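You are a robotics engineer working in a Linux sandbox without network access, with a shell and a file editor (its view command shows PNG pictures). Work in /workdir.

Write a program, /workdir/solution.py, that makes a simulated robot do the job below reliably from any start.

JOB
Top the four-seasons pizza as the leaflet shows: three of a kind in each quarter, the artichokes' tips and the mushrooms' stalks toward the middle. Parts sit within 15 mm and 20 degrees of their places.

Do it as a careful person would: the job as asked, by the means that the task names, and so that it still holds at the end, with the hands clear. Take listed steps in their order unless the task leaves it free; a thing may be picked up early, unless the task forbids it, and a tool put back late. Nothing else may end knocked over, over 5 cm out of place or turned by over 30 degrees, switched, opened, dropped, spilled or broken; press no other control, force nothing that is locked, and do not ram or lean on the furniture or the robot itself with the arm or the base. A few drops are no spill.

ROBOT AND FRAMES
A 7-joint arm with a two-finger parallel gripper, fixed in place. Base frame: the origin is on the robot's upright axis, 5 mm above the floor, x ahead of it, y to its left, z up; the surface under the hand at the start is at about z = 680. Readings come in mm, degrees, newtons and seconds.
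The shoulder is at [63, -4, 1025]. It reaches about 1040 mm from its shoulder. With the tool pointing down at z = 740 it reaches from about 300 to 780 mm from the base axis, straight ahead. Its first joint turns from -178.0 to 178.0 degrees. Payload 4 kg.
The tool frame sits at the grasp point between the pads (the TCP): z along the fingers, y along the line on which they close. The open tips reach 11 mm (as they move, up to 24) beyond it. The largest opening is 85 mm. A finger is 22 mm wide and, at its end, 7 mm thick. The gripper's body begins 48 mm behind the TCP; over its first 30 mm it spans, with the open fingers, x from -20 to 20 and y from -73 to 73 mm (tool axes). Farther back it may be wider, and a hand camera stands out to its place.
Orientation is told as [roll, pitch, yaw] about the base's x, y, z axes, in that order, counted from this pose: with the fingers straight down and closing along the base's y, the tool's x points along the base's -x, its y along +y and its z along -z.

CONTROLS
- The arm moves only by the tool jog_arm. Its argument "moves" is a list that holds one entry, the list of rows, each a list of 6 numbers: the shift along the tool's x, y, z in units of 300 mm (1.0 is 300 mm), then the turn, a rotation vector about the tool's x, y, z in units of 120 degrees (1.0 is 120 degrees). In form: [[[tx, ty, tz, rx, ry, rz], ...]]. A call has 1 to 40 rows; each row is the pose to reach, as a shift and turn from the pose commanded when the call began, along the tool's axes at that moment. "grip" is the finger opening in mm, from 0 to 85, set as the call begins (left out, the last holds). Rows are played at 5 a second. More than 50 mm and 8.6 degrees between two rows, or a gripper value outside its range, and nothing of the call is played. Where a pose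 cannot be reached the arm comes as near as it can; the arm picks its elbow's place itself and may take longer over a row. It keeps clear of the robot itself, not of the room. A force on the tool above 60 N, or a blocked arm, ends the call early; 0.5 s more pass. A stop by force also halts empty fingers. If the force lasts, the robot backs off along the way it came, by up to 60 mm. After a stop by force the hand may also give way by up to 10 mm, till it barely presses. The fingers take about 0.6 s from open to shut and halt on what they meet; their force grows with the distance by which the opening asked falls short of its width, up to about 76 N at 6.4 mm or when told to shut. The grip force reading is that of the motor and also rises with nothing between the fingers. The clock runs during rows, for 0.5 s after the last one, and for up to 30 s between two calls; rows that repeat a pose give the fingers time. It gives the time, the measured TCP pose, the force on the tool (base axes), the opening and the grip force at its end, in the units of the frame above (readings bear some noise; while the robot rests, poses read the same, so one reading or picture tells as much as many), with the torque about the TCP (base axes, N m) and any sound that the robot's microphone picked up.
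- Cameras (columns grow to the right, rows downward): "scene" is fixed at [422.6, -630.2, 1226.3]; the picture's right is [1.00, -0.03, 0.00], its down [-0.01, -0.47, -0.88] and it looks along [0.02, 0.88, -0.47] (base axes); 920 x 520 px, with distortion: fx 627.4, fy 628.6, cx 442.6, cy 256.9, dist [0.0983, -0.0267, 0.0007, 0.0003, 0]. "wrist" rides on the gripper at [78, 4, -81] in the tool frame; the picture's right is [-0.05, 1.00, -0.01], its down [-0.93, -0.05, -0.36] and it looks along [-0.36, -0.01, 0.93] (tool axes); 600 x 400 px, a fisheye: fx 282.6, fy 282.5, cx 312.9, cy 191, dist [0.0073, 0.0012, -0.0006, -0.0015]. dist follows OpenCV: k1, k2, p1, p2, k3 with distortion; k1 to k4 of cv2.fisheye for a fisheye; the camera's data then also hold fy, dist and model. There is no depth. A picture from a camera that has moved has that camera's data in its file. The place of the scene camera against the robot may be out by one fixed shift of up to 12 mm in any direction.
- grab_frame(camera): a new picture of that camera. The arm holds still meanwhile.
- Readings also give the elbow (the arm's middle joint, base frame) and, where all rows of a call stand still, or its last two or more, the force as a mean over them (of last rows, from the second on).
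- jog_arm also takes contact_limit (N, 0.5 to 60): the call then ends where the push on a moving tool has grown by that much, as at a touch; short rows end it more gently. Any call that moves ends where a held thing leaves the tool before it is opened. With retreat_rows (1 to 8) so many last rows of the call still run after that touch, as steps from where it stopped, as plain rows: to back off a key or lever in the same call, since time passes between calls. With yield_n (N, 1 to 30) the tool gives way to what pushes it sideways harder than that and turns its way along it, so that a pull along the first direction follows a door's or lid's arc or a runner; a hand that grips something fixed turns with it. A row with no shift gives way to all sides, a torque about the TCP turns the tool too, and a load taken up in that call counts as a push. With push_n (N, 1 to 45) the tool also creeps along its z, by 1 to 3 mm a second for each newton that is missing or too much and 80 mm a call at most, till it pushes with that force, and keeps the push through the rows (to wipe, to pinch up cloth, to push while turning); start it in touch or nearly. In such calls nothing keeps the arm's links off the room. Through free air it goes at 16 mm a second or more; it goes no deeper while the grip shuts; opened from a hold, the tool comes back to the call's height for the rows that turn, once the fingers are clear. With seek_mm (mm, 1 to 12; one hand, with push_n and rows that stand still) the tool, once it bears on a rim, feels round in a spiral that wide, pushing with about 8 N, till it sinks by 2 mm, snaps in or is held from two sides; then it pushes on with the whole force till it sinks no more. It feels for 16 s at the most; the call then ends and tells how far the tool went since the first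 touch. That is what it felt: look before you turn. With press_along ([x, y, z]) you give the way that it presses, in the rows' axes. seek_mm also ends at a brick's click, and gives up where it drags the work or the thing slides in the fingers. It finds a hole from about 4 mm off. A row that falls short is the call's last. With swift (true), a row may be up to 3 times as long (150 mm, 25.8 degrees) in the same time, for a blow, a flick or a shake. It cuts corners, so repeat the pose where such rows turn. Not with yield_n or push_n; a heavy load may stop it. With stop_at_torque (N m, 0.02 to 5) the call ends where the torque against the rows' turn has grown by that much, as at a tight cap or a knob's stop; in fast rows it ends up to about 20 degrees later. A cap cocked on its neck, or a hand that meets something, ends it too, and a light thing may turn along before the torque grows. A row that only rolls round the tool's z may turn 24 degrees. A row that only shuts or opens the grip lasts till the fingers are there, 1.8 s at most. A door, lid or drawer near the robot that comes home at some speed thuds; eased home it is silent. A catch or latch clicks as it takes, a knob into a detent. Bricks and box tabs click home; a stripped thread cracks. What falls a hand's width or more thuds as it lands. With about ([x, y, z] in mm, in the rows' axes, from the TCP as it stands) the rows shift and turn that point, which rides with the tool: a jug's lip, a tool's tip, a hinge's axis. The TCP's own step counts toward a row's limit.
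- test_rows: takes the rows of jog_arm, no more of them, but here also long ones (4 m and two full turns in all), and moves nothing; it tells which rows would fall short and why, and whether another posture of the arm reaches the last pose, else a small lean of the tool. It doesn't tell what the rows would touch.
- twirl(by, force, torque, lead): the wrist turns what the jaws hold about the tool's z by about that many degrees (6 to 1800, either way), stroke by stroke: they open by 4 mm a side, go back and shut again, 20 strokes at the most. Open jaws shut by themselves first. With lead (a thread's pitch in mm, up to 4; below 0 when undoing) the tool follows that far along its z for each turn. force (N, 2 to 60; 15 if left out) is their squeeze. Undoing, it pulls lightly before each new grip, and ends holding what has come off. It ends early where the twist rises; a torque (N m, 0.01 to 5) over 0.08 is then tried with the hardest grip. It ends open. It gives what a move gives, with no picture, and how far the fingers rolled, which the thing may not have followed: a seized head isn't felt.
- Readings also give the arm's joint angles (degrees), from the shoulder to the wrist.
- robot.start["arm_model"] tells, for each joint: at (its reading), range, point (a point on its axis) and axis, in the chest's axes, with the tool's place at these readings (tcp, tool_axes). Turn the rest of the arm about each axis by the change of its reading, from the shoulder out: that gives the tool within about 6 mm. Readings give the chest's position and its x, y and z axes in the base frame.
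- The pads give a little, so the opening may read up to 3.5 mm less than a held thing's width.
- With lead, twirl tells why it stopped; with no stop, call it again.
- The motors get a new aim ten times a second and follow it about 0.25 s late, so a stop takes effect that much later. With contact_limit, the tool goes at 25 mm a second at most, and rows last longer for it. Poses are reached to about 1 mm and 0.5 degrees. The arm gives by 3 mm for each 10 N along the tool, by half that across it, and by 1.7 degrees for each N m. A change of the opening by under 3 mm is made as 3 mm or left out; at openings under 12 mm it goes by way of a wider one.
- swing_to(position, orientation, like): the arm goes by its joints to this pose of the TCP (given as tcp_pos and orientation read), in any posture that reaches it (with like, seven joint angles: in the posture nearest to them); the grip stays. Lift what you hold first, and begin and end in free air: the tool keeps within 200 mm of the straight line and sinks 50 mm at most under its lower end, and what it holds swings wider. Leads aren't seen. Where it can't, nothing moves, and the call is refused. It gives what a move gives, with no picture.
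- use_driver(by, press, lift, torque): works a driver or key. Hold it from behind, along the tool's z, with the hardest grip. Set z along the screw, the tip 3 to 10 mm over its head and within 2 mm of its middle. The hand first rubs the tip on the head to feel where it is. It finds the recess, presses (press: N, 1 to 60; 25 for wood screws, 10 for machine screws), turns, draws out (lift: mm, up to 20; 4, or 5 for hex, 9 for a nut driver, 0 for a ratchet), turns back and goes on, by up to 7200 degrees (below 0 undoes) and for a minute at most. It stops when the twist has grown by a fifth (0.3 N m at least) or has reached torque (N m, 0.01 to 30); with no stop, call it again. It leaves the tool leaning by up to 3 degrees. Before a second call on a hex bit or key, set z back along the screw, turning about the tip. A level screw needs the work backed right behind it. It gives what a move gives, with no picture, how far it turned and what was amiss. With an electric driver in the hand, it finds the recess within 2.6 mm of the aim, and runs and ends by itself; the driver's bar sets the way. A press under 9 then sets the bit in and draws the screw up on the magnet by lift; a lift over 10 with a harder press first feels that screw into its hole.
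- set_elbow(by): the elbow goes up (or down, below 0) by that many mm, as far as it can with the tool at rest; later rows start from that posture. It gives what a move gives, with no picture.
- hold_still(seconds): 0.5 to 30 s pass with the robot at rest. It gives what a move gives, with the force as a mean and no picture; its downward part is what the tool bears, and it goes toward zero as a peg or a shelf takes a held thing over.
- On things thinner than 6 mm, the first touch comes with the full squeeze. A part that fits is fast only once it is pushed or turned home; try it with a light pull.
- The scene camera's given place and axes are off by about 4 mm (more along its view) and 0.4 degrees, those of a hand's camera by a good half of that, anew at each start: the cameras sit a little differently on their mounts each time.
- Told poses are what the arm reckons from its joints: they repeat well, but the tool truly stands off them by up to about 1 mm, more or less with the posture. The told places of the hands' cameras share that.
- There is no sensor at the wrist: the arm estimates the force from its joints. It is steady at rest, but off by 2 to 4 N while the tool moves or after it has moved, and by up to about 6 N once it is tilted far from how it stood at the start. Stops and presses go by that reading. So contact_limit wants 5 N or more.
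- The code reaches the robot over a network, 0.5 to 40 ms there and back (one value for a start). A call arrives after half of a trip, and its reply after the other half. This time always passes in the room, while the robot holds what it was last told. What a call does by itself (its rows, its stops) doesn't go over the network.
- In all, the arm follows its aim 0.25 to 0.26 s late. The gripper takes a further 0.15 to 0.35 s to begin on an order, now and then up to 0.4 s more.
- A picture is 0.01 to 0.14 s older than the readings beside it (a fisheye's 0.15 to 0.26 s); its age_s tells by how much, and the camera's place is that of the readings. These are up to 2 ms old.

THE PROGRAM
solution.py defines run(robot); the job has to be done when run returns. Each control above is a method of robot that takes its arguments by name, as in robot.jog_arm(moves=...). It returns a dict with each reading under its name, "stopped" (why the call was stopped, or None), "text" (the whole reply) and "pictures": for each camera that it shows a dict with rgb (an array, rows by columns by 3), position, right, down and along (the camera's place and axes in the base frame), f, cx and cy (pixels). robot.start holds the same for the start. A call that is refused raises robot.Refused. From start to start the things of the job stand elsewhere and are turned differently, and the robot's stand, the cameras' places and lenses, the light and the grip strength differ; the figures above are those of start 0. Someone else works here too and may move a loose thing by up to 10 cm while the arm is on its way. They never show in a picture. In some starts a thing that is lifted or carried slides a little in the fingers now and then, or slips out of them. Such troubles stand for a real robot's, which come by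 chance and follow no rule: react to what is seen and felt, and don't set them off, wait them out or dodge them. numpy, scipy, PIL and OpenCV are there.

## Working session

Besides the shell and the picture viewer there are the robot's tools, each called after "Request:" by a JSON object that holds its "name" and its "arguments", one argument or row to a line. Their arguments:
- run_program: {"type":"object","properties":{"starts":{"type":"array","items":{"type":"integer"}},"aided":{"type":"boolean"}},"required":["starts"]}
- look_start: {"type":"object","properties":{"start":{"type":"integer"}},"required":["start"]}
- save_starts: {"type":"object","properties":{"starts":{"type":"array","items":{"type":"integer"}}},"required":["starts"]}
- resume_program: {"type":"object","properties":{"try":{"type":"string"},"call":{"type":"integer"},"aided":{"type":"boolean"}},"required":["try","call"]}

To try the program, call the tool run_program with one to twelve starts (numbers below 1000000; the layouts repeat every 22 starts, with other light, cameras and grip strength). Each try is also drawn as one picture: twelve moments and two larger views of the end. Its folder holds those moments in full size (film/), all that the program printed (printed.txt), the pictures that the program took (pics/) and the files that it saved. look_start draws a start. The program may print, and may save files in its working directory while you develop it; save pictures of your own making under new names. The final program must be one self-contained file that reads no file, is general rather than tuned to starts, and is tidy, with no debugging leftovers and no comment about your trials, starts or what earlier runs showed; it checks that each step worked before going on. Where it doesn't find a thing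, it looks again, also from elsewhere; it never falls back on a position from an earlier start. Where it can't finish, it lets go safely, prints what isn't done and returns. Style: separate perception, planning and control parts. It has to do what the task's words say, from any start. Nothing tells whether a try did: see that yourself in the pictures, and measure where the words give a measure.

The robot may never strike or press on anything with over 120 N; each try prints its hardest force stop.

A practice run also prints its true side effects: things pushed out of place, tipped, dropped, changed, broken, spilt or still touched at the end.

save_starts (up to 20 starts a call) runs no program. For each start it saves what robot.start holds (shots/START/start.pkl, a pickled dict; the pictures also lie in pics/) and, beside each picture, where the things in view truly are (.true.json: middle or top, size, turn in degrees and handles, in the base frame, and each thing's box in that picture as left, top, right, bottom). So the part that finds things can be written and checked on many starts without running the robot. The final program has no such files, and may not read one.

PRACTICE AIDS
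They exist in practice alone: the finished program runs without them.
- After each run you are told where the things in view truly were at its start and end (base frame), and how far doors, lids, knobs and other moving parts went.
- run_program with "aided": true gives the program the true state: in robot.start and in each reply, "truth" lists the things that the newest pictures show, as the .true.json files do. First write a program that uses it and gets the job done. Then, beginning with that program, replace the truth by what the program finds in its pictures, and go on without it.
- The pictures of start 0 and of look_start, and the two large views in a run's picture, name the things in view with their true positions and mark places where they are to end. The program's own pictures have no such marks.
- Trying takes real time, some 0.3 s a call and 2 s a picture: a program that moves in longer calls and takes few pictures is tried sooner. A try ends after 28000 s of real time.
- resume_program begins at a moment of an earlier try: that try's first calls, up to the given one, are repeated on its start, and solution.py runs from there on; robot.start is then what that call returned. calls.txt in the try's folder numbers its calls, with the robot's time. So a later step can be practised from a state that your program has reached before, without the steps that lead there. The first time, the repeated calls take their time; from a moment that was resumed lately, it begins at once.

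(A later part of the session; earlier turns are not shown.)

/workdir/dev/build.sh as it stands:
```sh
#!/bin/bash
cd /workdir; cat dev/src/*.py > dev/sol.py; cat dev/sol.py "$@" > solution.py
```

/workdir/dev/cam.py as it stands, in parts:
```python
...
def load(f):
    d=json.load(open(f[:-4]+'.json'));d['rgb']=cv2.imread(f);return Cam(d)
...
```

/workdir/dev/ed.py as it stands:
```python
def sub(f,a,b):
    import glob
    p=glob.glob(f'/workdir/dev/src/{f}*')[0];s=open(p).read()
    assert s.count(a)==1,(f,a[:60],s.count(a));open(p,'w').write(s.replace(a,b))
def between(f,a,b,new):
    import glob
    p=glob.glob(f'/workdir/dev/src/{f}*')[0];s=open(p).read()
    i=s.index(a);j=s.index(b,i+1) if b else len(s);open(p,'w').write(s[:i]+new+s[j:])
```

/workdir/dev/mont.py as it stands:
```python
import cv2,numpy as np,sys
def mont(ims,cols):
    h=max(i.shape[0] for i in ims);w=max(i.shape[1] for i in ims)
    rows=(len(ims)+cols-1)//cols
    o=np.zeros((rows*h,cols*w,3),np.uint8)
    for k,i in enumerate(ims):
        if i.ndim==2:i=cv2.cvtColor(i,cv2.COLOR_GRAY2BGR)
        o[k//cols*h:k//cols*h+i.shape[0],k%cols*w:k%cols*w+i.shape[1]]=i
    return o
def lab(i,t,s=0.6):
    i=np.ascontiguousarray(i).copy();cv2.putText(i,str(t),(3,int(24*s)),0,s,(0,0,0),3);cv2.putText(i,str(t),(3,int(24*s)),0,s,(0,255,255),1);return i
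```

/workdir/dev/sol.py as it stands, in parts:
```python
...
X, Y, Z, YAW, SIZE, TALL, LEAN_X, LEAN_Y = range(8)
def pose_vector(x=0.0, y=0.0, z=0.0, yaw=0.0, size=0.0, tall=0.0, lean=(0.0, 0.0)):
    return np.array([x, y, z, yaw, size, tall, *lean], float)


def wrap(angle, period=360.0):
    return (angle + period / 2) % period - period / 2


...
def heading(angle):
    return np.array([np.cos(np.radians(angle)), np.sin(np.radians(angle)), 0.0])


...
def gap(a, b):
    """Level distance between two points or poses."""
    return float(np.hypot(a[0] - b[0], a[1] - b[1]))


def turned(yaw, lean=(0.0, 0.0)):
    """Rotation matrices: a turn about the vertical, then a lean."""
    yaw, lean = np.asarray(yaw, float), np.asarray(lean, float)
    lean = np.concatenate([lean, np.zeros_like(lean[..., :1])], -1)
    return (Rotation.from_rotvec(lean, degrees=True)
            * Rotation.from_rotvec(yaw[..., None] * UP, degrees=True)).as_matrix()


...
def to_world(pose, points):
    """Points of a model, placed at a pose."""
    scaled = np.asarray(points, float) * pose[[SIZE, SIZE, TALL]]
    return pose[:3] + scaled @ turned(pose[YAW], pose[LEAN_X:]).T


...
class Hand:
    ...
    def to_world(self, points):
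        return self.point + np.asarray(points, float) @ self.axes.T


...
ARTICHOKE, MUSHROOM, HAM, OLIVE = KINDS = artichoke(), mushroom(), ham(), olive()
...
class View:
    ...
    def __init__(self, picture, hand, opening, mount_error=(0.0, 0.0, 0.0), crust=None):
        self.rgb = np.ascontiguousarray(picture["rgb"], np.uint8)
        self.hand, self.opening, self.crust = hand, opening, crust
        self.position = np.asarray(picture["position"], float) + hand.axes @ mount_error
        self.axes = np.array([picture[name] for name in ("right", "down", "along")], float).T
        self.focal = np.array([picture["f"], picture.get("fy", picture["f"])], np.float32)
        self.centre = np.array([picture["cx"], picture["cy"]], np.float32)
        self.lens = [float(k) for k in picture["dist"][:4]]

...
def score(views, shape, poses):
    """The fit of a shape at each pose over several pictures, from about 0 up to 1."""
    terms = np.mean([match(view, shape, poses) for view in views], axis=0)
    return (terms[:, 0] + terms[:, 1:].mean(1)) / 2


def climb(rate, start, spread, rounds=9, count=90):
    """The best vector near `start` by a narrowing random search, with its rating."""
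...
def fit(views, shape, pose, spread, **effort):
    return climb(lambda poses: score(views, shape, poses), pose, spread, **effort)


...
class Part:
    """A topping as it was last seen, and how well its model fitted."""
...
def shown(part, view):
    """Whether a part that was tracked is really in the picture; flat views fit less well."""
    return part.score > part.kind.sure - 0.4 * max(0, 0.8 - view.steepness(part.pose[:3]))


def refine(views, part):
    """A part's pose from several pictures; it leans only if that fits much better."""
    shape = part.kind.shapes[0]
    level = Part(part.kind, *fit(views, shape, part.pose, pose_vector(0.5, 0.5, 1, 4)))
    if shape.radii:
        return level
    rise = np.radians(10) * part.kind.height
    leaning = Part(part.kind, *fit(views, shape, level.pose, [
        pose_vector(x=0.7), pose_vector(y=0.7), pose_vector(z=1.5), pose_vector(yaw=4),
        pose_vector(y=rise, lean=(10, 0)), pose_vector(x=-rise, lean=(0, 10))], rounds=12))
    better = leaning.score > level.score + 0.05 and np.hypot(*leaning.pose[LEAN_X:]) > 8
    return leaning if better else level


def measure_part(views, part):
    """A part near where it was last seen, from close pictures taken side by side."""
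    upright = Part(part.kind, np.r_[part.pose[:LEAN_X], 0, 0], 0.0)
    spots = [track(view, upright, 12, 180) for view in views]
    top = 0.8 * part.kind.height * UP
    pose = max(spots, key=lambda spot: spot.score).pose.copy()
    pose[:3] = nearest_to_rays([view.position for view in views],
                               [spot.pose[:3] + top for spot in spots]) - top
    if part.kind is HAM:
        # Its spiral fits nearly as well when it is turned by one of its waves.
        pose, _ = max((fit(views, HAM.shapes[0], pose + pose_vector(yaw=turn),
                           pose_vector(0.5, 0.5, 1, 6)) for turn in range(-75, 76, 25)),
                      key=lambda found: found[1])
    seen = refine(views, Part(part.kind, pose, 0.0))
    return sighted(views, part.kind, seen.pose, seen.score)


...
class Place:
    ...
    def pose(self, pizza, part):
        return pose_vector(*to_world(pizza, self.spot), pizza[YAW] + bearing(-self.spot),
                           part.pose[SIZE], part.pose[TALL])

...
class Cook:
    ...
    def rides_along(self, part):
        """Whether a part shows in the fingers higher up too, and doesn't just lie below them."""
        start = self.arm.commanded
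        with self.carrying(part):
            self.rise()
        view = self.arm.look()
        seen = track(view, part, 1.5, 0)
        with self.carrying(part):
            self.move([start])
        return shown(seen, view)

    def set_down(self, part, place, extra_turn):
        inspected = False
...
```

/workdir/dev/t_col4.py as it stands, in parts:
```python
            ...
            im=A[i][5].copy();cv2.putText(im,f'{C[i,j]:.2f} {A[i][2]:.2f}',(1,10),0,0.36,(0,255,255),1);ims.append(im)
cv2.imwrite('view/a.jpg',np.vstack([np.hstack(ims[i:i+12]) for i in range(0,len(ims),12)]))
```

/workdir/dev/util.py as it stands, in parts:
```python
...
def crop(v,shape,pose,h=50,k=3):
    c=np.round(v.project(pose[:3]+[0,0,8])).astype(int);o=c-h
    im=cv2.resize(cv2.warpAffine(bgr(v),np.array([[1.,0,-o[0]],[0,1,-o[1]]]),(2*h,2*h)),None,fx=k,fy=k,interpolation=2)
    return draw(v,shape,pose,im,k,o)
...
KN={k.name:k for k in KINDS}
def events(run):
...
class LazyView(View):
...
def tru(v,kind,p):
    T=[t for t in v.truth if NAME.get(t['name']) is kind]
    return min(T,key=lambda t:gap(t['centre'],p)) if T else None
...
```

Request:
{"name": "run_program", "arguments": {
  "starts": [42,46,47,48,49],
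  "aided": true
}}

```text
start 42: the program ran to its end; ended at 1251 s after 929 calls; force stops 0; side effects: none; picture: runs/029_start42/film.png
truly, at the start (base frame, mm): artichoke quarter middle [501.0, -609.0, 676.0], turned -71.0 degrees; artichoke quarter middle [767.0, 46.0, 676.0], turned 40.0 degrees; artichoke quarter middle [675.0, 98.0, 676.0], turned 99.0 degrees; mushroom slice middle [18.0, -564.0, 675.0], turned -120.0 degrees; mushroom slice middle [209.0, -457.0, 679.0], turned -116.0 degrees; mushroom slice middle [460.0, 73.0, 675.0], turned -103.0 degrees; ham rose middle [66.0, -535.0, 677.0], turned -36.0 degrees; ham rose middle [180.0, -587.0, 681.0], turned -25.0 degrees; ham rose middle [348.0, -753.0, 677.0], turned 176.0 degrees; olive middle [772.0, -59.0, 679.0], turned -66.0 degrees; olive middle [531.0, 54.0, 683.0], turned 131.0 degrees; olive middle [684.0, -145.0, 679.0], turned 96.0 degrees; mushroom dish middle [267.0, -488.0, 677.0], turned -117.0 degrees; ham dish middle [231.0, -651.0, 677.0], turned 57.0 degrees
truly, at the end (base frame, mm): artichoke quarter middle [397.0, -352.0, 686.0], turned 85.0 degrees; artichoke quarter middle [426.0, -380.0, 686.0], turned 108.0 degrees; artichoke quarter middle [367.0, -379.0, 686.0], turned 63.0 degrees; mushroom slice middle [441.0, -317.0, 686.0], turned 176.0 degrees; mushroom slice middle [469.0, -350.0, 686.0], turned 151.0 degrees; mushroom slice middle [473.0, -290.0, 686.0], turned -161.0 degrees; ham rose middle [376.0, -241.0, 688.0], turned -72.0 degrees; ham rose middle [434.0, -246.0, 688.0], turned -125.0 degrees; ham rose middle [409.0, -265.0, 688.0], turned -100.0 degrees; olive middle [362.0, -310.0, 690.0], turned 1.0 degrees;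 olive middle [331.0, -335.0, 689.0], turned 19.0 degrees; olive middle [335.0, -275.0, 689.0], turned 161.0 degrees; pizza base middle [402.0, -312.0, 682.0], turned -139.0 degrees; pizza tin middle [404.0, -309.0, 677.0], turned -141.0 degrees; mushroom dish middle [267.0, -488.0, 677.0], turned -117.0 degrees; pizza leaflet middle [707.0, -374.0, 805.0], turned -121.0 degrees
All twelve toppings are in their places.

start 46: the program ran to its end; ended at 975 s after 724 calls; force stops 0; side effects: none; picture: runs/029_start46/film.png
truly, at the start (base frame, mm): artichoke quarter middle [598.0, 529.0, 740.0], turned -10.0 degrees; artichoke quarter middle [338.0, 314.0, 740.0], turned 124.0 degrees; artichoke quarter middle [569.0, -197.0, 740.0], turned 119.0 degrees; mushroom slice middle [363.0, 424.0, 740.0], turned 179.0 degrees; mushroom slice middle [554.0, -308.0, 740.0], turned 0.0 degrees; mushroom slice middle [378.0, -372.0, 740.0], turned -166.0 degrees; ham rose middle [650.0, -331.0, 742.0], turned 176.0 degrees; ham rose middle [323.0, -277.0, 745.0], turned 28.0 degrees; ham rose middle [485.0, -294.0, 745.0], turned 140.0 degrees; olive middle [624.0, 427.0, 747.0], turned 129.0 degrees; olive middle [688.0, 303.0, 743.0], turned -44.0 degrees; olive middle [259.0, -111.0, 743.0], turned 151.0 degrees; pizza base middle [458.0, 65.0, 747.0], turned -107.0 degrees; pizza tin middle [458.0, 65.0, 741.0], turned -107.0 degrees; artichoke dish middle [517.0, 299.0, 740.0], turned -103.0 degrees
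truly, at the end (base frame, mm): artichoke quarter middle [478.0, 26.0, 751.0], turned 117.0 degrees; artichoke quarter middle [465.0, -20.0, 751.0], turned 95.0 degrees; artichoke quarter middle [522.0, 13.0, 751.0], turned 141.0 degrees; mushroom slice middle [511.0, 134.0, 751.0], turned -128.0 degrees; mushroom slice middle [497.0, 87.0, 751.0], turned -151.0 degrees; mushroom slice middle [545.0, 74.0, 751.0], turned -176.0 degrees; ham rose middle [435.0, 105.0, 753.0], turned -63.0 degrees; ham rose middle [449.0, 151.0, 753.0], turned -90.0 degrees; ham rose middle [389.0, 120.0, 753.0], turned -45.0 degrees; olive middle [416.0, 44.0, 755.0], turned 31.0 degrees; olive middle [401.0, -3.0, 755.0], turned -129.0 degrees; olive middle [371.0, 57.0, 755.0], turned -172.0 degrees; pizza base middle [458.0, 65.0, 747.0], turned -107.0 degrees; pizza tin middle [458.0, 65.0, 741.0], turned -107.0 degrees; mushroom dish middle [423.0, -162.0, 740.0], turned -97.0 degrees; artichoke dish middle [517.0, 299.0, 740.0], turned -103.0 degrees
All twelve toppings are in their places.

start 47: the program ran to its end; ended at 1352 s after 1026 calls; force stops 0; side effects: none; picture: runs/029_start47/film.png
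truly, at the start (base frame, mm): artichoke quarter middle [353.0, 633.0, 665.0], turned -62.0 degrees; artichoke quarter middle [389.0, 726.0, 661.0], turned -51.0 degrees; artichoke quarter middle [617.0, 337.0, 661.0], turned -108.0 degrees; mushroom slice middle [90.0, 625.0, 661.0], turned 124.0 degrees; mushroom slice middle [535.0, 211.0, 664.0], turned 69.0 degrees; mushroom slice middle [700.0, 72.0, 661.0], turned 144.0 degrees; ham rose middle [144.0, 521.0, 662.0], turned -69.0 degrees; ham rose middle [193.0, 797.0, 662.0], turned -155.0 degrees; ham rose middle [666.0, 266.0, 662.0], turned -96.0 degrees; olive middle [598.0, 2.0, 664.0], turned -158.0 degrees; olive middle [312.0, 843.0, 664.0], turned -108.0 degrees; olive middle [468.0, 8.0, 664.0], turned 43.0 degrees; pizza base middle [394.0, 400.0, 667.0], turned -12.0 degrees; pizza tin middle [394.0, 400.0, 662.0], turned -12.0 degrees; artichoke dish middle [283.0, 606.0, 662.0], turned -55.0 degrees; mushroom dish middle [518.0, 216.0, 662.0], turned -65.0 degrees
truly, at the end (base frame, mm): artichoke quarter middle [437.0, 465.0, 671.0], turned -123.0 degrees; artichoke quarter middle [428.0, 422.0, 671.0], turned -146.0 degrees; artichoke quarter middle [470.0, 413.0, 671.0], turned -170.0 degrees; mushroom slice middle [328.0, 442.0, 671.0], turned -34.0 degrees; mushroom slice middle [379.0, 476.0, 671.0], turned -80.0 degrees; mushroom slice middle [370.0, 434.0, 671.0], turned -57.0 degrees; ham rose middle [317.0, 385.0, 672.0], turned 3.0 degrees; ham rose middle [359.0, 376.0, 672.0], turned 26.0 degrees; ham rose middle [350.0, 334.0, 672.0], turned 54.0 degrees; olive middle [459.0, 356.0, 675.0], turned -32.0 degrees; olive middle [416.0, 365.0, 674.0], turned -55.0 degrees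; olive middle [407.0, 323.0, 674.0], turned 110.0 degrees; pizza base middle [394.0, 400.0, 667.0], turned -12.0 degrees; pizza tin middle [394.0, 400.0, 662.0], turned -12.0 degrees; artichoke dish middle [283.0, 606.0, 662.0], turned -55.0 degrees; mushroom dish middle [519.0, 215.0, 662.0], turned -66.0 degrees
All twelve toppings are in their places.

start 48: the program ran to its end; ended at 1243 s after 955 calls; force stops 0; side effects: none; picture: runs/029_start48/film.png
truly, at the start (base frame, mm): artichoke quarter middle [91.0, 443.0, 718.0], turned -157.0 degrees; artichoke quarter middle [772.0, 222.0, 718.0], turned -41.0 degrees; artichoke quarter middle [809.0, 352.0, 718.0], turned 64.0 degrees; mushroom slice middle [742.0, 187.0, 717.0], turned -113.0 degrees; mushroom slice middle [520.0, 301.0, 721.0], turned -95.0 degrees; mushroom slice middle [679.0, 373.0, 717.0], turned 147.0 degrees; ham rose middle [266.0, 703.0, 720.0], turned -21.0 degrees; ham rose middle [-130.0, 636.0, 720.0], turned 47.0 degrees; ham rose middle [147.0, 820.0, 720.0], turned 121.0 degrees; olive middle [517.0, 52.0, 725.0], turned -178.0 degrees; olive middle [-69.0, 576.0, 721.0], turned -170.0 degrees; olive middle [7.0, 480.0, 721.0], turned 79.0 degrees; pizza base middle [325.0, 433.0, 725.0], turned -56.0 degrees; pizza tin middle [325.0, 433.0, 719.0], turned -56.0 degrees; mushroom dish middle [502.0, 263.0, 718.0], turned -58.0 degrees; artichoke dish middle [144.0, 594.0, 718.0], turned -40.0 degrees
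truly, at the end (base frame, mm): artichoke quarter middle [391.0, 390.0, 730.0], turned 146.0 degrees; artichoke quarter middle [404.0, 452.0, 730.0], turned -170.0 degrees; artichoke quarter middle [366.0, 427.0, 730.0], turned 165.0 degrees; mushroom slice middle [333.0, 477.0, 730.0], turned -100.0 degrees; mushroom slice middle [371.0, 502.0, 730.0], turned -125.0 degrees; mushroom slice middle [306.0, 515.0, 730.0], turned -79.0 degrees; ham rose middle [247.0, 544.0, 741.0], turned 12.0 degrees; ham rose middle [245.0, 417.0, 732.0], turned 8.0 degrees; ham rose middle [283.0, 442.0, 732.0], turned -24.0 degrees; olive middle [279.0, 366.0, 733.0], turned -128.0 degrees; olive middle [316.0, 391.0, 733.0], turned -104.0 degrees; olive middle [342.0, 354.0, 733.0], turned 101.0 degrees; pizza base middle [326.0, 434.0, 725.0], turned -56.0 degrees; pizza tin middle [325.0, 433.0, 719.0], turned -56.0 degrees; artichoke dish middle [144.0, 594.0, 718.0], turned -40.0 degrees; mushroom dish middle [502.0, 263.0, 718.0], turned -58.0 degrees
Not done: these places are empty or off: ham rose.

start 49: the program ran to its end; ended at 857 s after 638 calls; force stops 0; side effects: none; picture: runs/029_start49/film.png
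truly, at the start (base frame, mm): artichoke quarter middle [519.0, 425.0, 731.0], turned 80.0 degrees; artichoke quarter middle [496.0, 157.0, 735.0], turned -144.0 degrees; artichoke quarter middle [536.0, 128.0, 735.0], turned -72.0 degrees; mushroom slice middle [537.0, -487.0, 731.0], turned -139.0 degrees; mushroom slice middle [217.0, -319.0, 731.0], turned -66.0 degrees; mushroom slice middle [327.0, 211.0, 731.0], turned 159.0 degrees; ham rose middle [662.0, 230.0, 733.0], turned -92.0 degrees; ham rose middle [597.0, -268.0, 733.0], turned 25.0 degrees; ham rose middle [700.0, 79.0, 733.0], turned 132.0 degrees; olive middle [349.0, -543.0, 734.0], turned -141.0 degrees; olive middle [602.0, -338.0, 734.0], turned -77.0 degrees; olive middle [419.0, -451.0, 739.0], turned 126.0 degrees; mushroom dish middle [393.0, -321.0, 732.0], turned -103.0 degrees; olive dish middle [363.0, -455.0, 732.0], turned -110.0 degrees; sealed water bottle middle [690.0, -445.0, 836.0], turned -71.0 degrees; pizza base middle [459.0, -86.0, 738.0], turned -50.0 degrees
truly, at the end (base frame, mm): artichoke quarter middle [499.0, -90.0, 743.0], turned 174.0 degrees; artichoke quarter middle [533.0, -61.0, 743.0], turned -161.0 degrees; artichoke quarter middle [528.0, -124.0, 743.0], turned 154.0 degrees; mushroom slice middle [462.0, -45.0, 743.0], turned -94.0 degrees; mushroom slice middle [432.0, -11.0, 743.0], turned -71.0 degrees; mushroom slice middle [495.0, -15.0, 743.0], turned -118.0 degrees; ham rose middle [416.0, -83.0, 745.0], turned -9.0 degrees; ham rose middle [388.0, -50.0, 745.0], turned -31.0 degrees; ham rose middle [380.0, -113.0, 745.0], turned 17.0 degrees; olive middle [484.0, -163.0, 746.0], turned -71.0 degrees; olive middle [455.0, -130.0, 746.0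], turned -91.0 degrees; olive middle [421.0, -160.0, 746.0], turned 61.0 degrees; pizza base middle [459.0, -86.0, 738.0], turned -50.0 degrees; pizza tin middle [459.0, -86.0, 732.0], turned -50.0 degrees; artichoke dish middle [489.0, 142.0, 732.0], turned -106.0 degrees; mushroom dish middle [393.0, -321.0, 732.0], turned -103.0 degrees
All twelve toppings are in their places.
```

```bash
cd /workdir; for s in 42 46 47 48 49; do echo == $s; grep -h "PRINT\|RESULT" runs/029_start$s/log.txt | cut -c7-150 | uniq -c | sed 's/^ *1 //;s/^ *//' | tr '\n' '|'; echo; done
```

```text
== 42
drop artichoke 0.92 [ 426. -386.  743.]|artichoke: it slipped out of the fingers|drop mushroom 0.35 [462.  18. 740.]|mushroom: it slipped out of the fingers|drop ham rose 0.35 [ 226. -503.  741.]|ham rose: it slipped out of the fingers|drop olive 0.8 [ 375. -305.  740.]|olive: it slipped out of the fingers|olive: it wasn't between the fingers|olive: it slipped out of the fingers|All twelve toppings are in their places.|2/1 4/1 1/0 2/0 3/0t179 3/2 8/6 1/1 3/8 1/5t49 2/0 2/8 quarter 1|
== 46
drop artichoke 0.6 [543. -77. 805.]|artichoke: it slipped out of the fingers|drop mushroom 0.35 [392. 373. 805.]|mushroom: it slipped out of the fingers|drop ham rose 0.8 [399.  60. 804.]|ham rose: it slipped out of the fingers|drop olive 0.92 [402.  -3. 806.]|olive: it slipped out of the fingers|All twelve toppings are in their places.|2/1 4/0 1/0 1/1 2/1 2/1 2/1 2/6 2/5 2/3 3/0 1/3 quarter -0|
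== 47
drop artichoke 0.6 [399. 534. 726.]|artichoke: it slipped out of the fingers|drop mushroom 0.8 [290. 472. 727.]|mushroom: it slipped out of the fingers|mushroom: the fingertips didn't come to rest on it|drop ham rose 0.92 [357. 332. 727.]|ham rose: it slipped out of the fingers|drop olive 0.8 [478. 306. 729.]|olive: it slipped out of the fingers|olive: it lay otherwise than planned for|2 olive: the fingers closed on nothing|All twelve toppings are in their places.|1/1 1/1 1/0 2/0 2/0 2/0 2/7 1/2 2/7 1/2 0/2t134 0/10 quarter -0|
== 48
drop artichoke 0.92 [416. 449. 784.]|drop mushroom 0.8 [372. 489. 784.]|mushroom: it slipped out of the fingers|mushroom: it wasn't between the fingers|mushroom: it wasn't where it had been seen|drop ham rose 0.6 [253. 539. 784.]|ham rose: it slipped out of the fingers|3 ham rose: it wasn't where it had been seen|drop olive 0.8 [281. 377. 783.]|olive: it slipped out of the fingers|Not done: these places are empty or off: ham rose.|2/4 2/2 3/0 2/1 3/1 1/1 1/13 2/4 45/10 2/3 1/1 2/4 quarter -0|
== 49
drop artichoke 0.8 [535. -45. 799.]|artichoke: it slipped out of the fingers|drop mushroom 0.35 [360. 143. 798.]|mushroom: it slipped out of the fingers|mushroom: it wasn't where it had been seen|drop ham rose 0.92 [ 381. -112.  798.]|ham rose: it slipped out of the fingers|drop olive 0.92 [ 484. -163.  798.]|olive: it slipped out of the fingers|All twelve toppings are in their places.|2/1 2/1 2/2 1/1 2/1 2/0 1/4 3/1 2/3 2/4 1/1 3/1 quarter -1|
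```

```bash
cd /workdir; f=runs/029_start48/log.txt; n=$(grep -n "drop artichoke" $f | cut -d: -f1); sed -n $((n-1)),$((n+14))p $f | sed 's/ j\[.*\]//' | cut -c1-140; n=$(grep -n "drop ham" $f | cut -d: -f1); tail -n +$n $f | grep -v "^    t" | grep "find_parts\|PRINT\|measure_part.*ham" | cut -c1-260 | head -30
```

```text
    t214/291 at [415.6, 448.7, 784.3] y9 l10 off 1.8 0.3 w26.5/27.2 g0.3 F[0.9, -1.1, -2.5]  
PRINT drop artichoke 0.92 [416. 449. 784.]
    t215/292 at [415.7, 448.7, 784.3] y9 l10 off 0.1 0.0 w32.8/33.2 g0.0 F[0.9, -1.1, -2.3]  
    t217/293 at [415.7, 448.7, 784.4] y9 l10 off 0.1 0.0 w26.8/27.2 g0.1 F[0.9, -1.2, -2.3]  
    t219/294 at [412.2, 452.3, 782.2] y12 l10 off 0.7 0.3 w26.8/27.2 g0.0 F[0.8, -1.6, 0.6]  
  track[58] 0.1s arti [402.2, 444.6, 752.4, -173.0] [0.94, 0.95, -0.23, 0.16] s0.57 err [-5.8, -2.4] z29.4 yaw-2 tilt0
  feel 26.8 27.2 0.03 0.1 0.0 0.0 0.0
    t223/298 at [412.1, 452.5, 813.7] y12 l10 off 0.5 0.0 w26.8/27.2 g0.0 F[1.6, 0.6, 1.4]  
  track[59] 0.0s arti [399.3, 443.1, 783.8, -172.8] [0.94, 0.95, -0.23, 0.16] s0.46 err [-8.7, -3.9] z60.8 yaw-2 tilt0
    t224/300 at [412.6, 451.8, 782.3] y12 l10 off 0.6 0.3 w26.8/27.2 g0.0 F[1.2, -1.6, 0.3]  
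  pizza_in_place[59] 0.0s True
    t227/302 at [413.7, 460.6, 761.1] y17 l10 off 6.6 0.2 w26.8/27.2 g0.7 F[0.1, -0.1, 2.4] STOP stopped in row 8: the force on the tool cha
    t228/303 at [412.8, 459.1, 764.0] y17 l10 off 1.3 0.1 w26.8/27.2 g0.0 F[1.8, 0.1, 0.0]  
    t229/304 at [412.9, 459.3, 762.7] y18 l10 off 1.2 0.4 w26.8/27.2 g0.0 F[2.1, 0.2, -0.1]  
  LEFT 7.0
    t231/305 at [412.9, 459.3, 762.7] y18 l10 off 0.0 0.0 w34.2/34.0 g0.0 F[2.0, 0.2, 0.0]  
PRINT drop ham rose 0.6 [253. 539. 784.]
  find_parts[133] 3.7s ham  [283.7, 441.8, 724.1, 340.1] [0.95, 0.95, 0.0, 0.0] s0.70 err [0.7, -0.2] z1.1 yaw4 tilt0; ham  [249.5, 544.5, 726.9, 181.8] [0.95, 0.95, 0.0, 0.0] s0.48 err [2.5, 0.5] z9.9 yaw169 tilt51
  find_parts[137] 4.1s ham  [245.7, 546.2, 732.2, 195.3] [0.95, 0.95, 0.0, 0.0] s0.56 err [-1.3, 2.2] z15.2 yaw-178 tilt51; ham  [283.7, 441.1, 724.1, 337.4] [0.95, 0.95, 0.0, 0.0] s0.55 err [0.7, -0.9] z1.1 yaw1 tilt0
  find_parts[141] 3.4s 
PRINT ham rose: it slipped out of the fingers
  measure_part[143] 1.4s ham  [246.0, 542.0, 727.6, 361.3] [0.95, 0.95, -21.49, -16.7] s0.34 err [-1.0, -2.0] z10.6 yaw-12 tilt51
  find_parts[147] 4.2s ham  [283.7, 441.9, 725.2, 337.3] [0.95, 0.95, 0.0, 0.0] s0.60 err [0.7, -0.1] z2.2 yaw1 tilt0; ham  [246.5, 544.8, 728.1, 247.3] [0.95, 0.95, 0.0, 0.0] s0.53 err [-0.5, 0.8] z11.1 yaw-126 tilt51
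PRINT ham rose: it wasn't where it had been seen
  measure_part[149] 1.4s ham  [243.4, 546.3, 727.9, 328.2] [0.95, 0.95, 0.0, 0.0] s0.30 err [-3.6, 2.3] z10.9 yaw-45 tilt51
  find_parts[153] 4.1s ham  [283.8, 441.7, 724.7, 336.7] [0.95, 0.95, 0.0, 0.0] s0.59 err [0.8, -0.3] z1.7 yaw1 tilt0; ham  [246.0, 546.9, 732.2, 214.8] [0.95, 0.95, 0.0, 0.0] s0.53 err [-1.0, 2.9] z15.2 yaw-158 tilt51
PRINT ham rose: it wasn't where it had been seen
  measure_part[155] 1.4s ham  [249.2, 541.2, 734.2, 376.9] [0.95, 0.95, -28.86, -28.36] s0.39 err [2.2, -2.8] z17.2 yaw4 tilt51
  find_parts[159] 4.1s ham  [283.6, 441.3, 724.5, 337.4] [0.95, 0.95, 0.0, 0.0] s0.60 err [0.6, -0.7] z1.5 yaw1 tilt0; ham  [246.4, 545.3, 729.5, 251.9] [0.95, 0.95, 0.0, 0.0] s0.51 err [-0.6, 1.3] z12.5 yaw-121 tilt51
PRINT ham rose: it wasn't where it had been seen
  measure_part[161] 1.4s ham  [-129.9, 636.1, 712.7, 51.4] [0.94, 0.95, 0.0, 0.0] s0.79 err [0.1, 0.1] z1.7 yaw4 tilt0
  find_parts[203] 14.4s ham  [245.9, 544.1, 736.4, 149.1] [0.95, 0.95, 0.0, 0.0] s0.58 err [-1.1, 0.1] z19.4 yaw136 tilt51; ham  [3.6, 479.5, 705.4, 211.3] [0.95, 0.95, 0.0, 0.0] s0.49 err [-241.4, 62.5] z-17.6 yaw-157 tilt0; ham  [-65.8, 567.6, 702.6, 13.6] [
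PRINT drop olive 0.8 [281. 377. 783.]
  find_parts[219] 4.6s oliv [315.8, 389.7, 725.8, 73.5] [0.95, 0.95, 0.0, 0.0] s0.89 err [-0.2, -1.3] z2.8 yaw-2 tilt0; oliv [280.2, 376.1, 724.7, 150.0] [0.95, 0.95, 0.0, 0.0] s0.76 err [-0.8, -0.9] z1.7 yaw-1 tilt0; ham  [281.7, 442.2, 723.0, 252.2] [0.95, 0
  find_parts[223] 4.8s oliv [316.5, 389.6, 725.2, 74.0] [0.95, 0.95, 0.0, 0.0] s0.89 err [0.5, -1.4] z2.2 yaw-2 tilt0; oliv [281.0, 375.5, 725.1, 147.8] [0.95, 0.95, 0.0, 0.0] s0.88 err [-0.0, -1.5] z2.1 yaw-3 tilt0; ham  [283.2, 440.5, 724.0, 334.5] [0.95, 0.
  find_parts[227] 4.5s 
PRINT olive: it slipped out of the fingers
  find_parts[279] 13.9s ham  [244.8, 547.4, 728.3, 203.7] [0.95, 0.95, 0.0, 0.0] s0.64 err [-2.2, 3.4] z10.3 yaw-168 tilt47
  find_parts[319] 14.0s ham  [246.8, 545.1, 732.7, 203.8] [0.95, 0.95, 0.0, 0.0] s0.63 err [-0.2, 1.1] z14.7 yaw-168 tilt47; ham  [310.3, 391.7, 718.2, 342.2] [0.95, 0.95, 0.0, 0.0] s0.47 err [27.3, -50.3] z-4.8 yaw6 tilt0
PRINT Not done: these places are empty or off: ham rose.
```

```bash
cd /workdir; cat > dev/t_tilt.py <<'E'
from util import *
import gc
C=[]
for d in sorted(glob.glob('runs/02[89]*')):
    V=E=None;gc.collect();V,E=events(d[5:])
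    for n,a,r in E:
        if n=='measure_part':
            t=tru(a[0][0],r.kind,r.pose)
            if t and gap(t['centre'],r.pose)<16 and (8<t['tilt']<172 and r.kind is not OLIVE or r.score<r.kind.sure+0.1):
                C.append((d[5:],[{k:v.__dict__[k] for k in ('crust','opening','position','axes','focal','centre','lens','png','hand')} for v in a[0]],a[1].kind.name,a[1].pose,r.pose,r.score,t))
pickle.dump(C,open('dev/tilt.pkl','wb'))
ims=[]
for d,vs,k,p0,p,s,t in C:
    v=LazyView.__new__(LazyView);v.__dict__.update(vs[0]);im=crop(v,KN[k].shapes[0],p,50,2);cv2.putText(im,f"{d[-2:]} t{t['tilt']} l{np.hypot(*p[6:]):.0f} s{s:.2f}",(2,14),0,0.5,(0,255,255),1);ims.append(im)
while len(ims)%6:ims.append(ims[0]*0)
cv2.imwrite('view/a.jpg',np.vstack([np.hstack(ims[i:i+6]) for i in range(0,len(ims),6)]))
E
python3 dev/t_tilt.py
```

```text
(no output)
```

View /workdir/view/a.jpg

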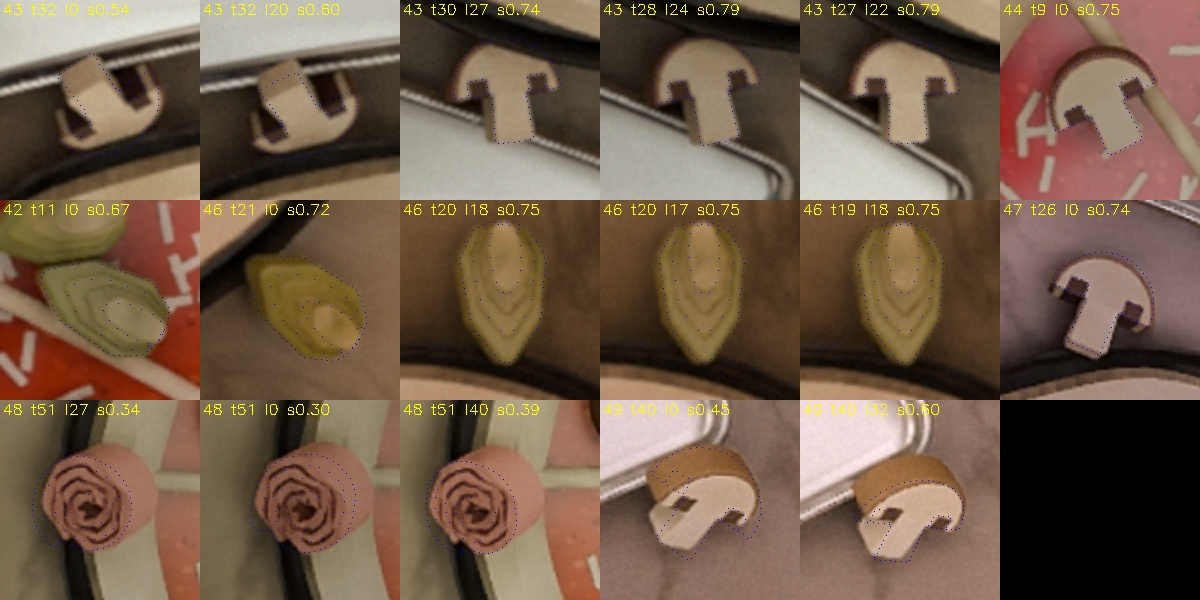

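```bash
cd /workdir; python3 - <<'E'
import sys;sys.path.insert(0,'/workdir/dev')
from ed import *
between('40','def refine(views, part):','def measure_part','''def fit_leaning(views, part, changes):
    """The best fit of a part that is free to lean about its top, after each of some changes."""
    def raised(poses, sign):
        upright = turned(poses[..., YAW], poses[..., LEAN_X:])[..., Z] * part.pose[TALL]
        return np.concatenate([poses[..., :3] + sign * part.kind.height * upright,
                               poses[..., YAW:]], -1)

    def rate(tops):
        return score(views, part.kind.shapes[0], raised(tops, -1))

    spread = pose_vector(0.7, 0.7, 1.5, 4, lean=(10, 10))
    top, rating = max((climb(rate, raised(part.pose, 1) + change, spread, rounds=12)
                       for change in changes), key=lambda found: found[1])
    return Part(part.kind, raised(top, -1), rating)


def refine(views, part):
    """A part's pose from several pictures; it leans only if that fits much better."""
    shape = part.kind.shapes[0]
    level = Part(part.kind, *fit(views, shape, part.pose, pose_vector(0.5, 0.5, 1, 4)))
    if shape.radii:
        return level
    changes = [pose_vector()]
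    if level.score < part.kind.sure + 0.12:
        changes += [pose_vector(yaw=turn, lean=35 * heading(angle)[:2] - level.pose[LEAN_X:])
                    for angle in range(0, 360, 60) for turn in (-20, 0, 20)]
    leaning = fit_leaning(views, level, changes)
    better = leaning.score > level.score + 0.05 and np.hypot(*leaning.pose[LEAN_X:]) > 8
    return leaning if better else level


''')
sub('80','''        return shown(seen, view)

    def set_down''','''        return seen.score > part.kind.sure + 0.12

    def set_down''')
E
cat > dev/t_tilt2.py <<'E'
from util import *
C=pickle.load(open('dev/tilt.pkl','rb'));ims=[]
for d,vs,k,p0,p,s,t in C:
    W=[]
    for x in vs:v=LazyView.__new__(LazyView);v.__dict__.update(x);W.append(v)
    t0=time.time();r=measure_part(W,Part(KN[k],p0,0))
    print(d[-2:],k[:3],'tilt',t['tilt'],f"old l{np.hypot(*p[6:]):.0f} s{s:.2f} new l{np.hypot(*r.pose[6:]):.0f} s{r.score:.2f} yaw {wrap(r.pose[3]-t['yaw']):.0f}",(to_world(r.pose,(0,0,r.kind.height/2))-t['centre']).round(1),round(time.time()-t0,1))
    ims.append(crop(W[0],KN[k].shapes[0],r.pose,50,2))
while len(ims)%6:ims.append(ims[0]*0)
cv2.imwrite('view/a.jpg',np.vstack([np.hstack(ims[i:i+6]) for i in range(0,len(ims),6)]))
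E
python3 dev/t_tilt2.py
```

```text
43 mus tilt 32 old l0 s0.54 new l32 s0.73 yaw -4 [ 0.1 -1.4  1.2] 2.2
43 mus tilt 32 old l20 s0.60 new l31 s0.73 yaw -5 [ 0.4 -1.1  0.9] 2.2
43 mus tilt 30 old l27 s0.74 new l27 s0.74 yaw -3 [-0.8 -0.2  0.6] 0.7
43 mus tilt 28 old l24 s0.79 new l24 s0.79 yaw -3 [-0.4 -0.7  0.2] 0.7
43 mus tilt 27 old l22 s0.79 new l22 s0.79 yaw 0 [-0.7 -0.8  0. ] 0.8
44 mus tilt 9 old l0 s0.75 new l0 s0.75 yaw -1 [-1.   0.5 -0.2] 0.7
42 art tilt 11 old l0 s0.67 new l0 s0.67 yaw 0 [ 0.6 -0.8  0.7] 0.8
46 art tilt 21 old l0 s0.72 new l0 s0.72 yaw 0 [-0.3  0.5 -0.3] 0.8
46 art tilt 20 old l18 s0.75 new l17 s0.75 yaw 0 [ 1.3 -0.2  1.3] 0.8
46 art tilt 20 old l17 s0.75 new l17 s0.75 yaw -0 [0.6 0.6 1. ] 0.8
46 art tilt 19 old l18 s0.75 new l18 s0.75 yaw 0 [0.8 0.7 1.2] 0.8
47 mus tilt 26 old l0 s0.74 new l0 s0.74 yaw 3 [-1.   0.9  0.2] 0.7
48 ham tilt 51 old l27 s0.34 new l51 s0.52 yaw -8 [-0.2  0.4  0.8] 3.1
48 ham tilt 51 old l0 s0.30 new l51 s0.54 yaw -16 [0.2 0.6 1.8] 3.3
48 ham tilt 51 old l40 s0.39 new l52 s0.53 yaw -15 [0.1 0.8 2.2] 3.4
49 mus tilt 40 old l0 s0.45 new l39 s0.74 yaw 7 [0.3 0.  2. ] 2.3
49 mus tilt 40 old l32 s0.60 new l39 s0.74 yaw 7 [0.6 0.2 1.6] 2.2
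```

```bash
cd /workdir; cat > dev/t_meas.py <<'E'
from util import *
import gc
N=0
for d in sorted(glob.glob('runs/'+sys.argv[1])):
    V=E=None;gc.collect();V,E=events(d[5:])
    for n,a,r in E:
        if n=='measure_part':
            q=measure_part(a[0],a[1]);t=tru(a[0][0],r.kind,q.pose);N+=1
            ok=t and gap(t['centre'],q.pose)<14;l=np.hypot(*q.pose[6:])
            if not ok:print(d[5:],'absent',r.kind.name,f'{r.score:.2f} {q.score:.2f}')
            elif r.kind is not OLIVE and abs(l-min(t['tilt'],180-t['tilt']))>8:print(d[5:],r.kind.name,'tilt',t['tilt'],f'lean {l:.0f} {r.score:.2f} {q.score:.2f}')
            for v in a[0]:
                for k in('edges','channels','clear','rgb'):v.__dict__.pop(k,None)
print(N)
E
(python3 dev/t_meas.py '02[78]*' > /tmp/m1.txt &  sleep 3; python3 dev/t_meas.py '029*' > /tmp/m2.txt; wait); cat /tmp/m1.txt /tmp/m2.txt
```

```text
027_start36 absent artichoke -0.08 -0.04
028_start42 absent ham rose 0.09 0.09
028_start44 mushroom tilt 9 lean 0 0.75 0.75
028_start45 absent artichoke -0.03 -0.03
130
029_start42 absent artichoke 0.23 0.30
029_start42 artichoke tilt 11 lean 0 0.67 0.67
029_start46 artichoke tilt 21 lean 0 0.72 0.72
029_start47 mushroom tilt 26 lean 0 0.74 0.74
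029_start48 absent mushroom 0.03 0.34
112
```

```bash
cd /workdir; bash dev/build.sh dev/hook_drop.py; python3 -c "import solution"; ls runs | tail -3
```

```text
029_start47
029_start48
029_start49
```

Request:
{"name": "run_program", "arguments": {
  "starts": [48,50,51],
  "aided": true
}}

```text
start 48: the program ran to its end; ended at 927 s after 725 calls; force stops 0; side effects: qs mushroom2 broken; picture: runs/030_start48/film.png
truly, at the start (base frame, mm): artichoke quarter middle [91.0, 443.0, 718.0], turned -157.0 degrees; artichoke quarter middle [772.0, 222.0, 718.0], turned -41.0 degrees; artichoke quarter middle [809.0, 352.0, 718.0], turned 64.0 degrees; mushroom slice middle [742.0, 187.0, 717.0], turned -113.0 degrees; mushroom slice middle [520.0, 301.0, 721.0], turned -95.0 degrees; mushroom slice middle [679.0, 373.0, 717.0], turned 147.0 degrees; ham rose middle [266.0, 703.0, 720.0], turned -21.0 degrees; ham rose middle [-130.0, 636.0, 720.0], turned 47.0 degrees; ham rose middle [147.0, 820.0, 720.0], turned 121.0 degrees; olive middle [517.0, 52.0, 725.0], turned -178.0 degrees; olive middle [-69.0, 576.0, 721.0], turned -170.0 degrees; olive middle [7.0, 480.0, 721.0], turned 79.0 degrees; pizza base middle [325.0, 433.0, 725.0], turned -56.0 degrees; pizza tin middle [325.0, 433.0, 719.0], turned -56.0 degrees; mushroom dish middle [502.0, 263.0, 718.0], turned -58.0 degrees; artichoke dish middle [144.0, 594.0, 718.0], turned -40.0 degrees
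truly, at the end (base frame, mm): artichoke quarter middle [388.0, 394.0, 730.0], turned 143.0 degrees; artichoke quarter middle [407.0, 452.0, 730.0], turned -165.0 degrees; artichoke quarter middle [364.0, 430.0, 730.0], turned 171.0 degrees; mushroom slice middle [330.0, 483.0, 730.0], turned -100.0 degrees; mushroom slice middle [371.0, 501.0, 730.0], turned -124.0 degrees; mushroom slice middle [308.0, 512.0, 730.0], turned -73.0 degrees; ham rose middle [246.0, 416.0, 732.0], turned 12.0 degrees; ham rose middle [258.0, 479.0, 732.0], turned -37.0 degrees; ham rose middle [283.0, 441.0, 732.0], turned -14.0 degrees; olive middle [280.0, 366.0, 733.0], turned -121.0 degrees; olive middle [317.0, 391.0, 733.0], turned -101.0 degrees; olive middle [342.0, 353.0, 733.0], turned 95.0 degrees; pizza base middle [326.0, 437.0, 725.0], turned -59.0 degrees; pizza tin middle [325.0, 433.0, 719.0], turned -56.0 degrees; mushroom dish middle [502.0, 263.0, 718.0], turned -58.0 degrees; artichoke dish middle [144.0, 594.0, 718.0], turned -40.0 degrees
All twelve toppings are in their places.

start 50: the program ran to its end; ended at 1130 s after 859 calls; force stops 0; side effects: none; picture: runs/030_start50/film.png
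truly, at the start (base frame, mm): artichoke quarter middle [177.0, 624.0, 714.0], turned -6.0 degrees; artichoke quarter middle [49.0, 508.0, 710.0], turned -70.0 degrees; artichoke quarter middle [228.0, 810.0, 710.0], turned -175.0 degrees; mushroom slice middle [646.0, 315.0, 714.0], turned -178.0 degrees; mushroom slice middle [506.0, 260.0, 714.0], turned -144.0 degrees; mushroom slice middle [763.0, 309.0, 710.0], turned 10.0 degrees; ham rose middle [563.0, 391.0, 715.0], turned -95.0 degrees; ham rose middle [-71.0, 652.0, 711.0], turned 83.0 degrees; ham rose middle [699.0, 379.0, 715.0], turned -27.0 degrees; olive middle [588.0, 160.0, 713.0], turned -126.0 degrees; olive middle [55.0, 671.0, 717.0], turned -120.0 degrees; olive middle [20.0, 664.0, 717.0], turned -79.0 degrees
truly, at the end (base frame, mm): artichoke quarter middle [379.0, 572.0, 721.0], turned -113.0 degrees; artichoke quarter middle [425.0, 525.0, 721.0], turned -157.0 degrees; artichoke quarter middle [381.0, 524.0, 721.0], turned -137.0 degrees; mushroom slice middle [273.0, 524.0, 720.0], turned -20.0 degrees; mushroom slice middle [319.0, 572.0, 720.0], turned -68.0 degrees; mushroom slice middle [318.0, 527.0, 720.0], turned -44.0 degrees; ham rose middle [271.0, 465.0, 722.0], turned 18.0 degrees; ham rose middle [318.0, 418.0, 722.0], turned 69.0 degrees; ham rose middle [318.0, 466.0, 722.0], turned 42.0 degrees; olive middle [378.0, 419.0, 724.0], turned -57.0 degrees; olive middle [425.0, 464.0, 724.0], turned -26.0 degrees; olive middle [379.0, 464.0, 724.0], turned -43.0 degrees; pizza base middle [349.0, 495.0, 716.0], turned -1.0 degrees; pizza tin middle [349.0, 495.0, 711.0], turned -1.0 degrees; artichoke dish middle [155.0, 612.0, 711.0], turned -42.0 degrees; mushroom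 dish middle [520.0, 353.0, 711.0], turned -23.0 degrees
All twelve toppings are in their places.

start 51: the program ran to its end; ended at 1027 s after 752 calls; force stops 0; side effects: none; picture: runs/030_start51/film.png
truly, at the start (base frame, mm): artichoke quarter middle [62.0, 457.0, 843.0], turned 159.0 degrees; artichoke quarter middle [229.0, 538.0, 847.0], turned 68.0 degrees; artichoke quarter middle [274.0, 780.0, 843.0], turned -46.0 degrees; mushroom slice middle [482.0, 101.0, 847.0], turned 64.0 degrees; mushroom slice middle [558.0, 52.0, 847.0], turned 124.0 degrees; mushroom slice middle [599.0, 256.0, 847.0], turned -117.0 degrees; ham rose middle [539.0, 171.0, 849.0], turned -146.0 degrees; ham rose middle [-38.0, 550.0, 845.0], turned -18.0 degrees; ham rose middle [646.0, 80.0, 849.0], turned 172.0 degrees; olive middle [169.0, 742.0, 850.0], turned -128.0 degrees; olive middle [744.0, 88.0, 846.0], turned -71.0 degrees; olive middle [675.0, 344.0, 846.0], turned -109.0 degrees; mushroom dish middle [527.0, 194.0, 844.0], turned -42.0 degrees; pizza base middle [375.0, 384.0, 850.0], turned -57.0 degrees; pizza tin middle [375.0, 384.0, 844.0], turned -57.0 degrees; ham dish middle [638.0, 106.0, 844.0], turned 135.0 degrees
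truly, at the end (base frame, mm): artichoke quarter middle [443.0, 334.0, 855.0], turned 146.0 degrees; artichoke quarter middle [459.0, 402.0, 855.0], turned -170.0 degrees; artichoke quarter middle [419.0, 375.0, 855.0], turned 169.0 degrees; mushroom slice middle [424.0, 454.0, 855.0], turned -125.0 degrees; mushroom slice middle [357.0, 468.0, 855.0], turned -79.0 degrees; mushroom slice middle [383.0, 428.0, 855.0], turned -103.0 degrees; ham rose middle [304.0, 434.0, 857.0], turned -36.0 degrees; ham rose middle [289.0, 368.0, 857.0], turned 6.0 degrees; ham rose middle [329.0, 394.0, 857.0], turned -17.0 degrees; olive middle [323.0, 314.0, 858.0], turned -125.0 degrees; olive middle [391.0, 299.0, 858.0], turned -79.0 degrees; olive middle [364.0, 340.0, 858.0], turned -102.0 degrees; pizza base middle [375.0, 384.0, 850.0], turned -57.0 degrees; pizza tin middle [375.0, 384.0, 844.0], turned -57.0 degrees; mushroom dish middle [527.0, 194.0, 844.0], turned -42.0 degrees; pizza leaflet middle [553.0, 644.0, 983.0], turned -38.0 degrees
All twelve toppings are in their places.
```

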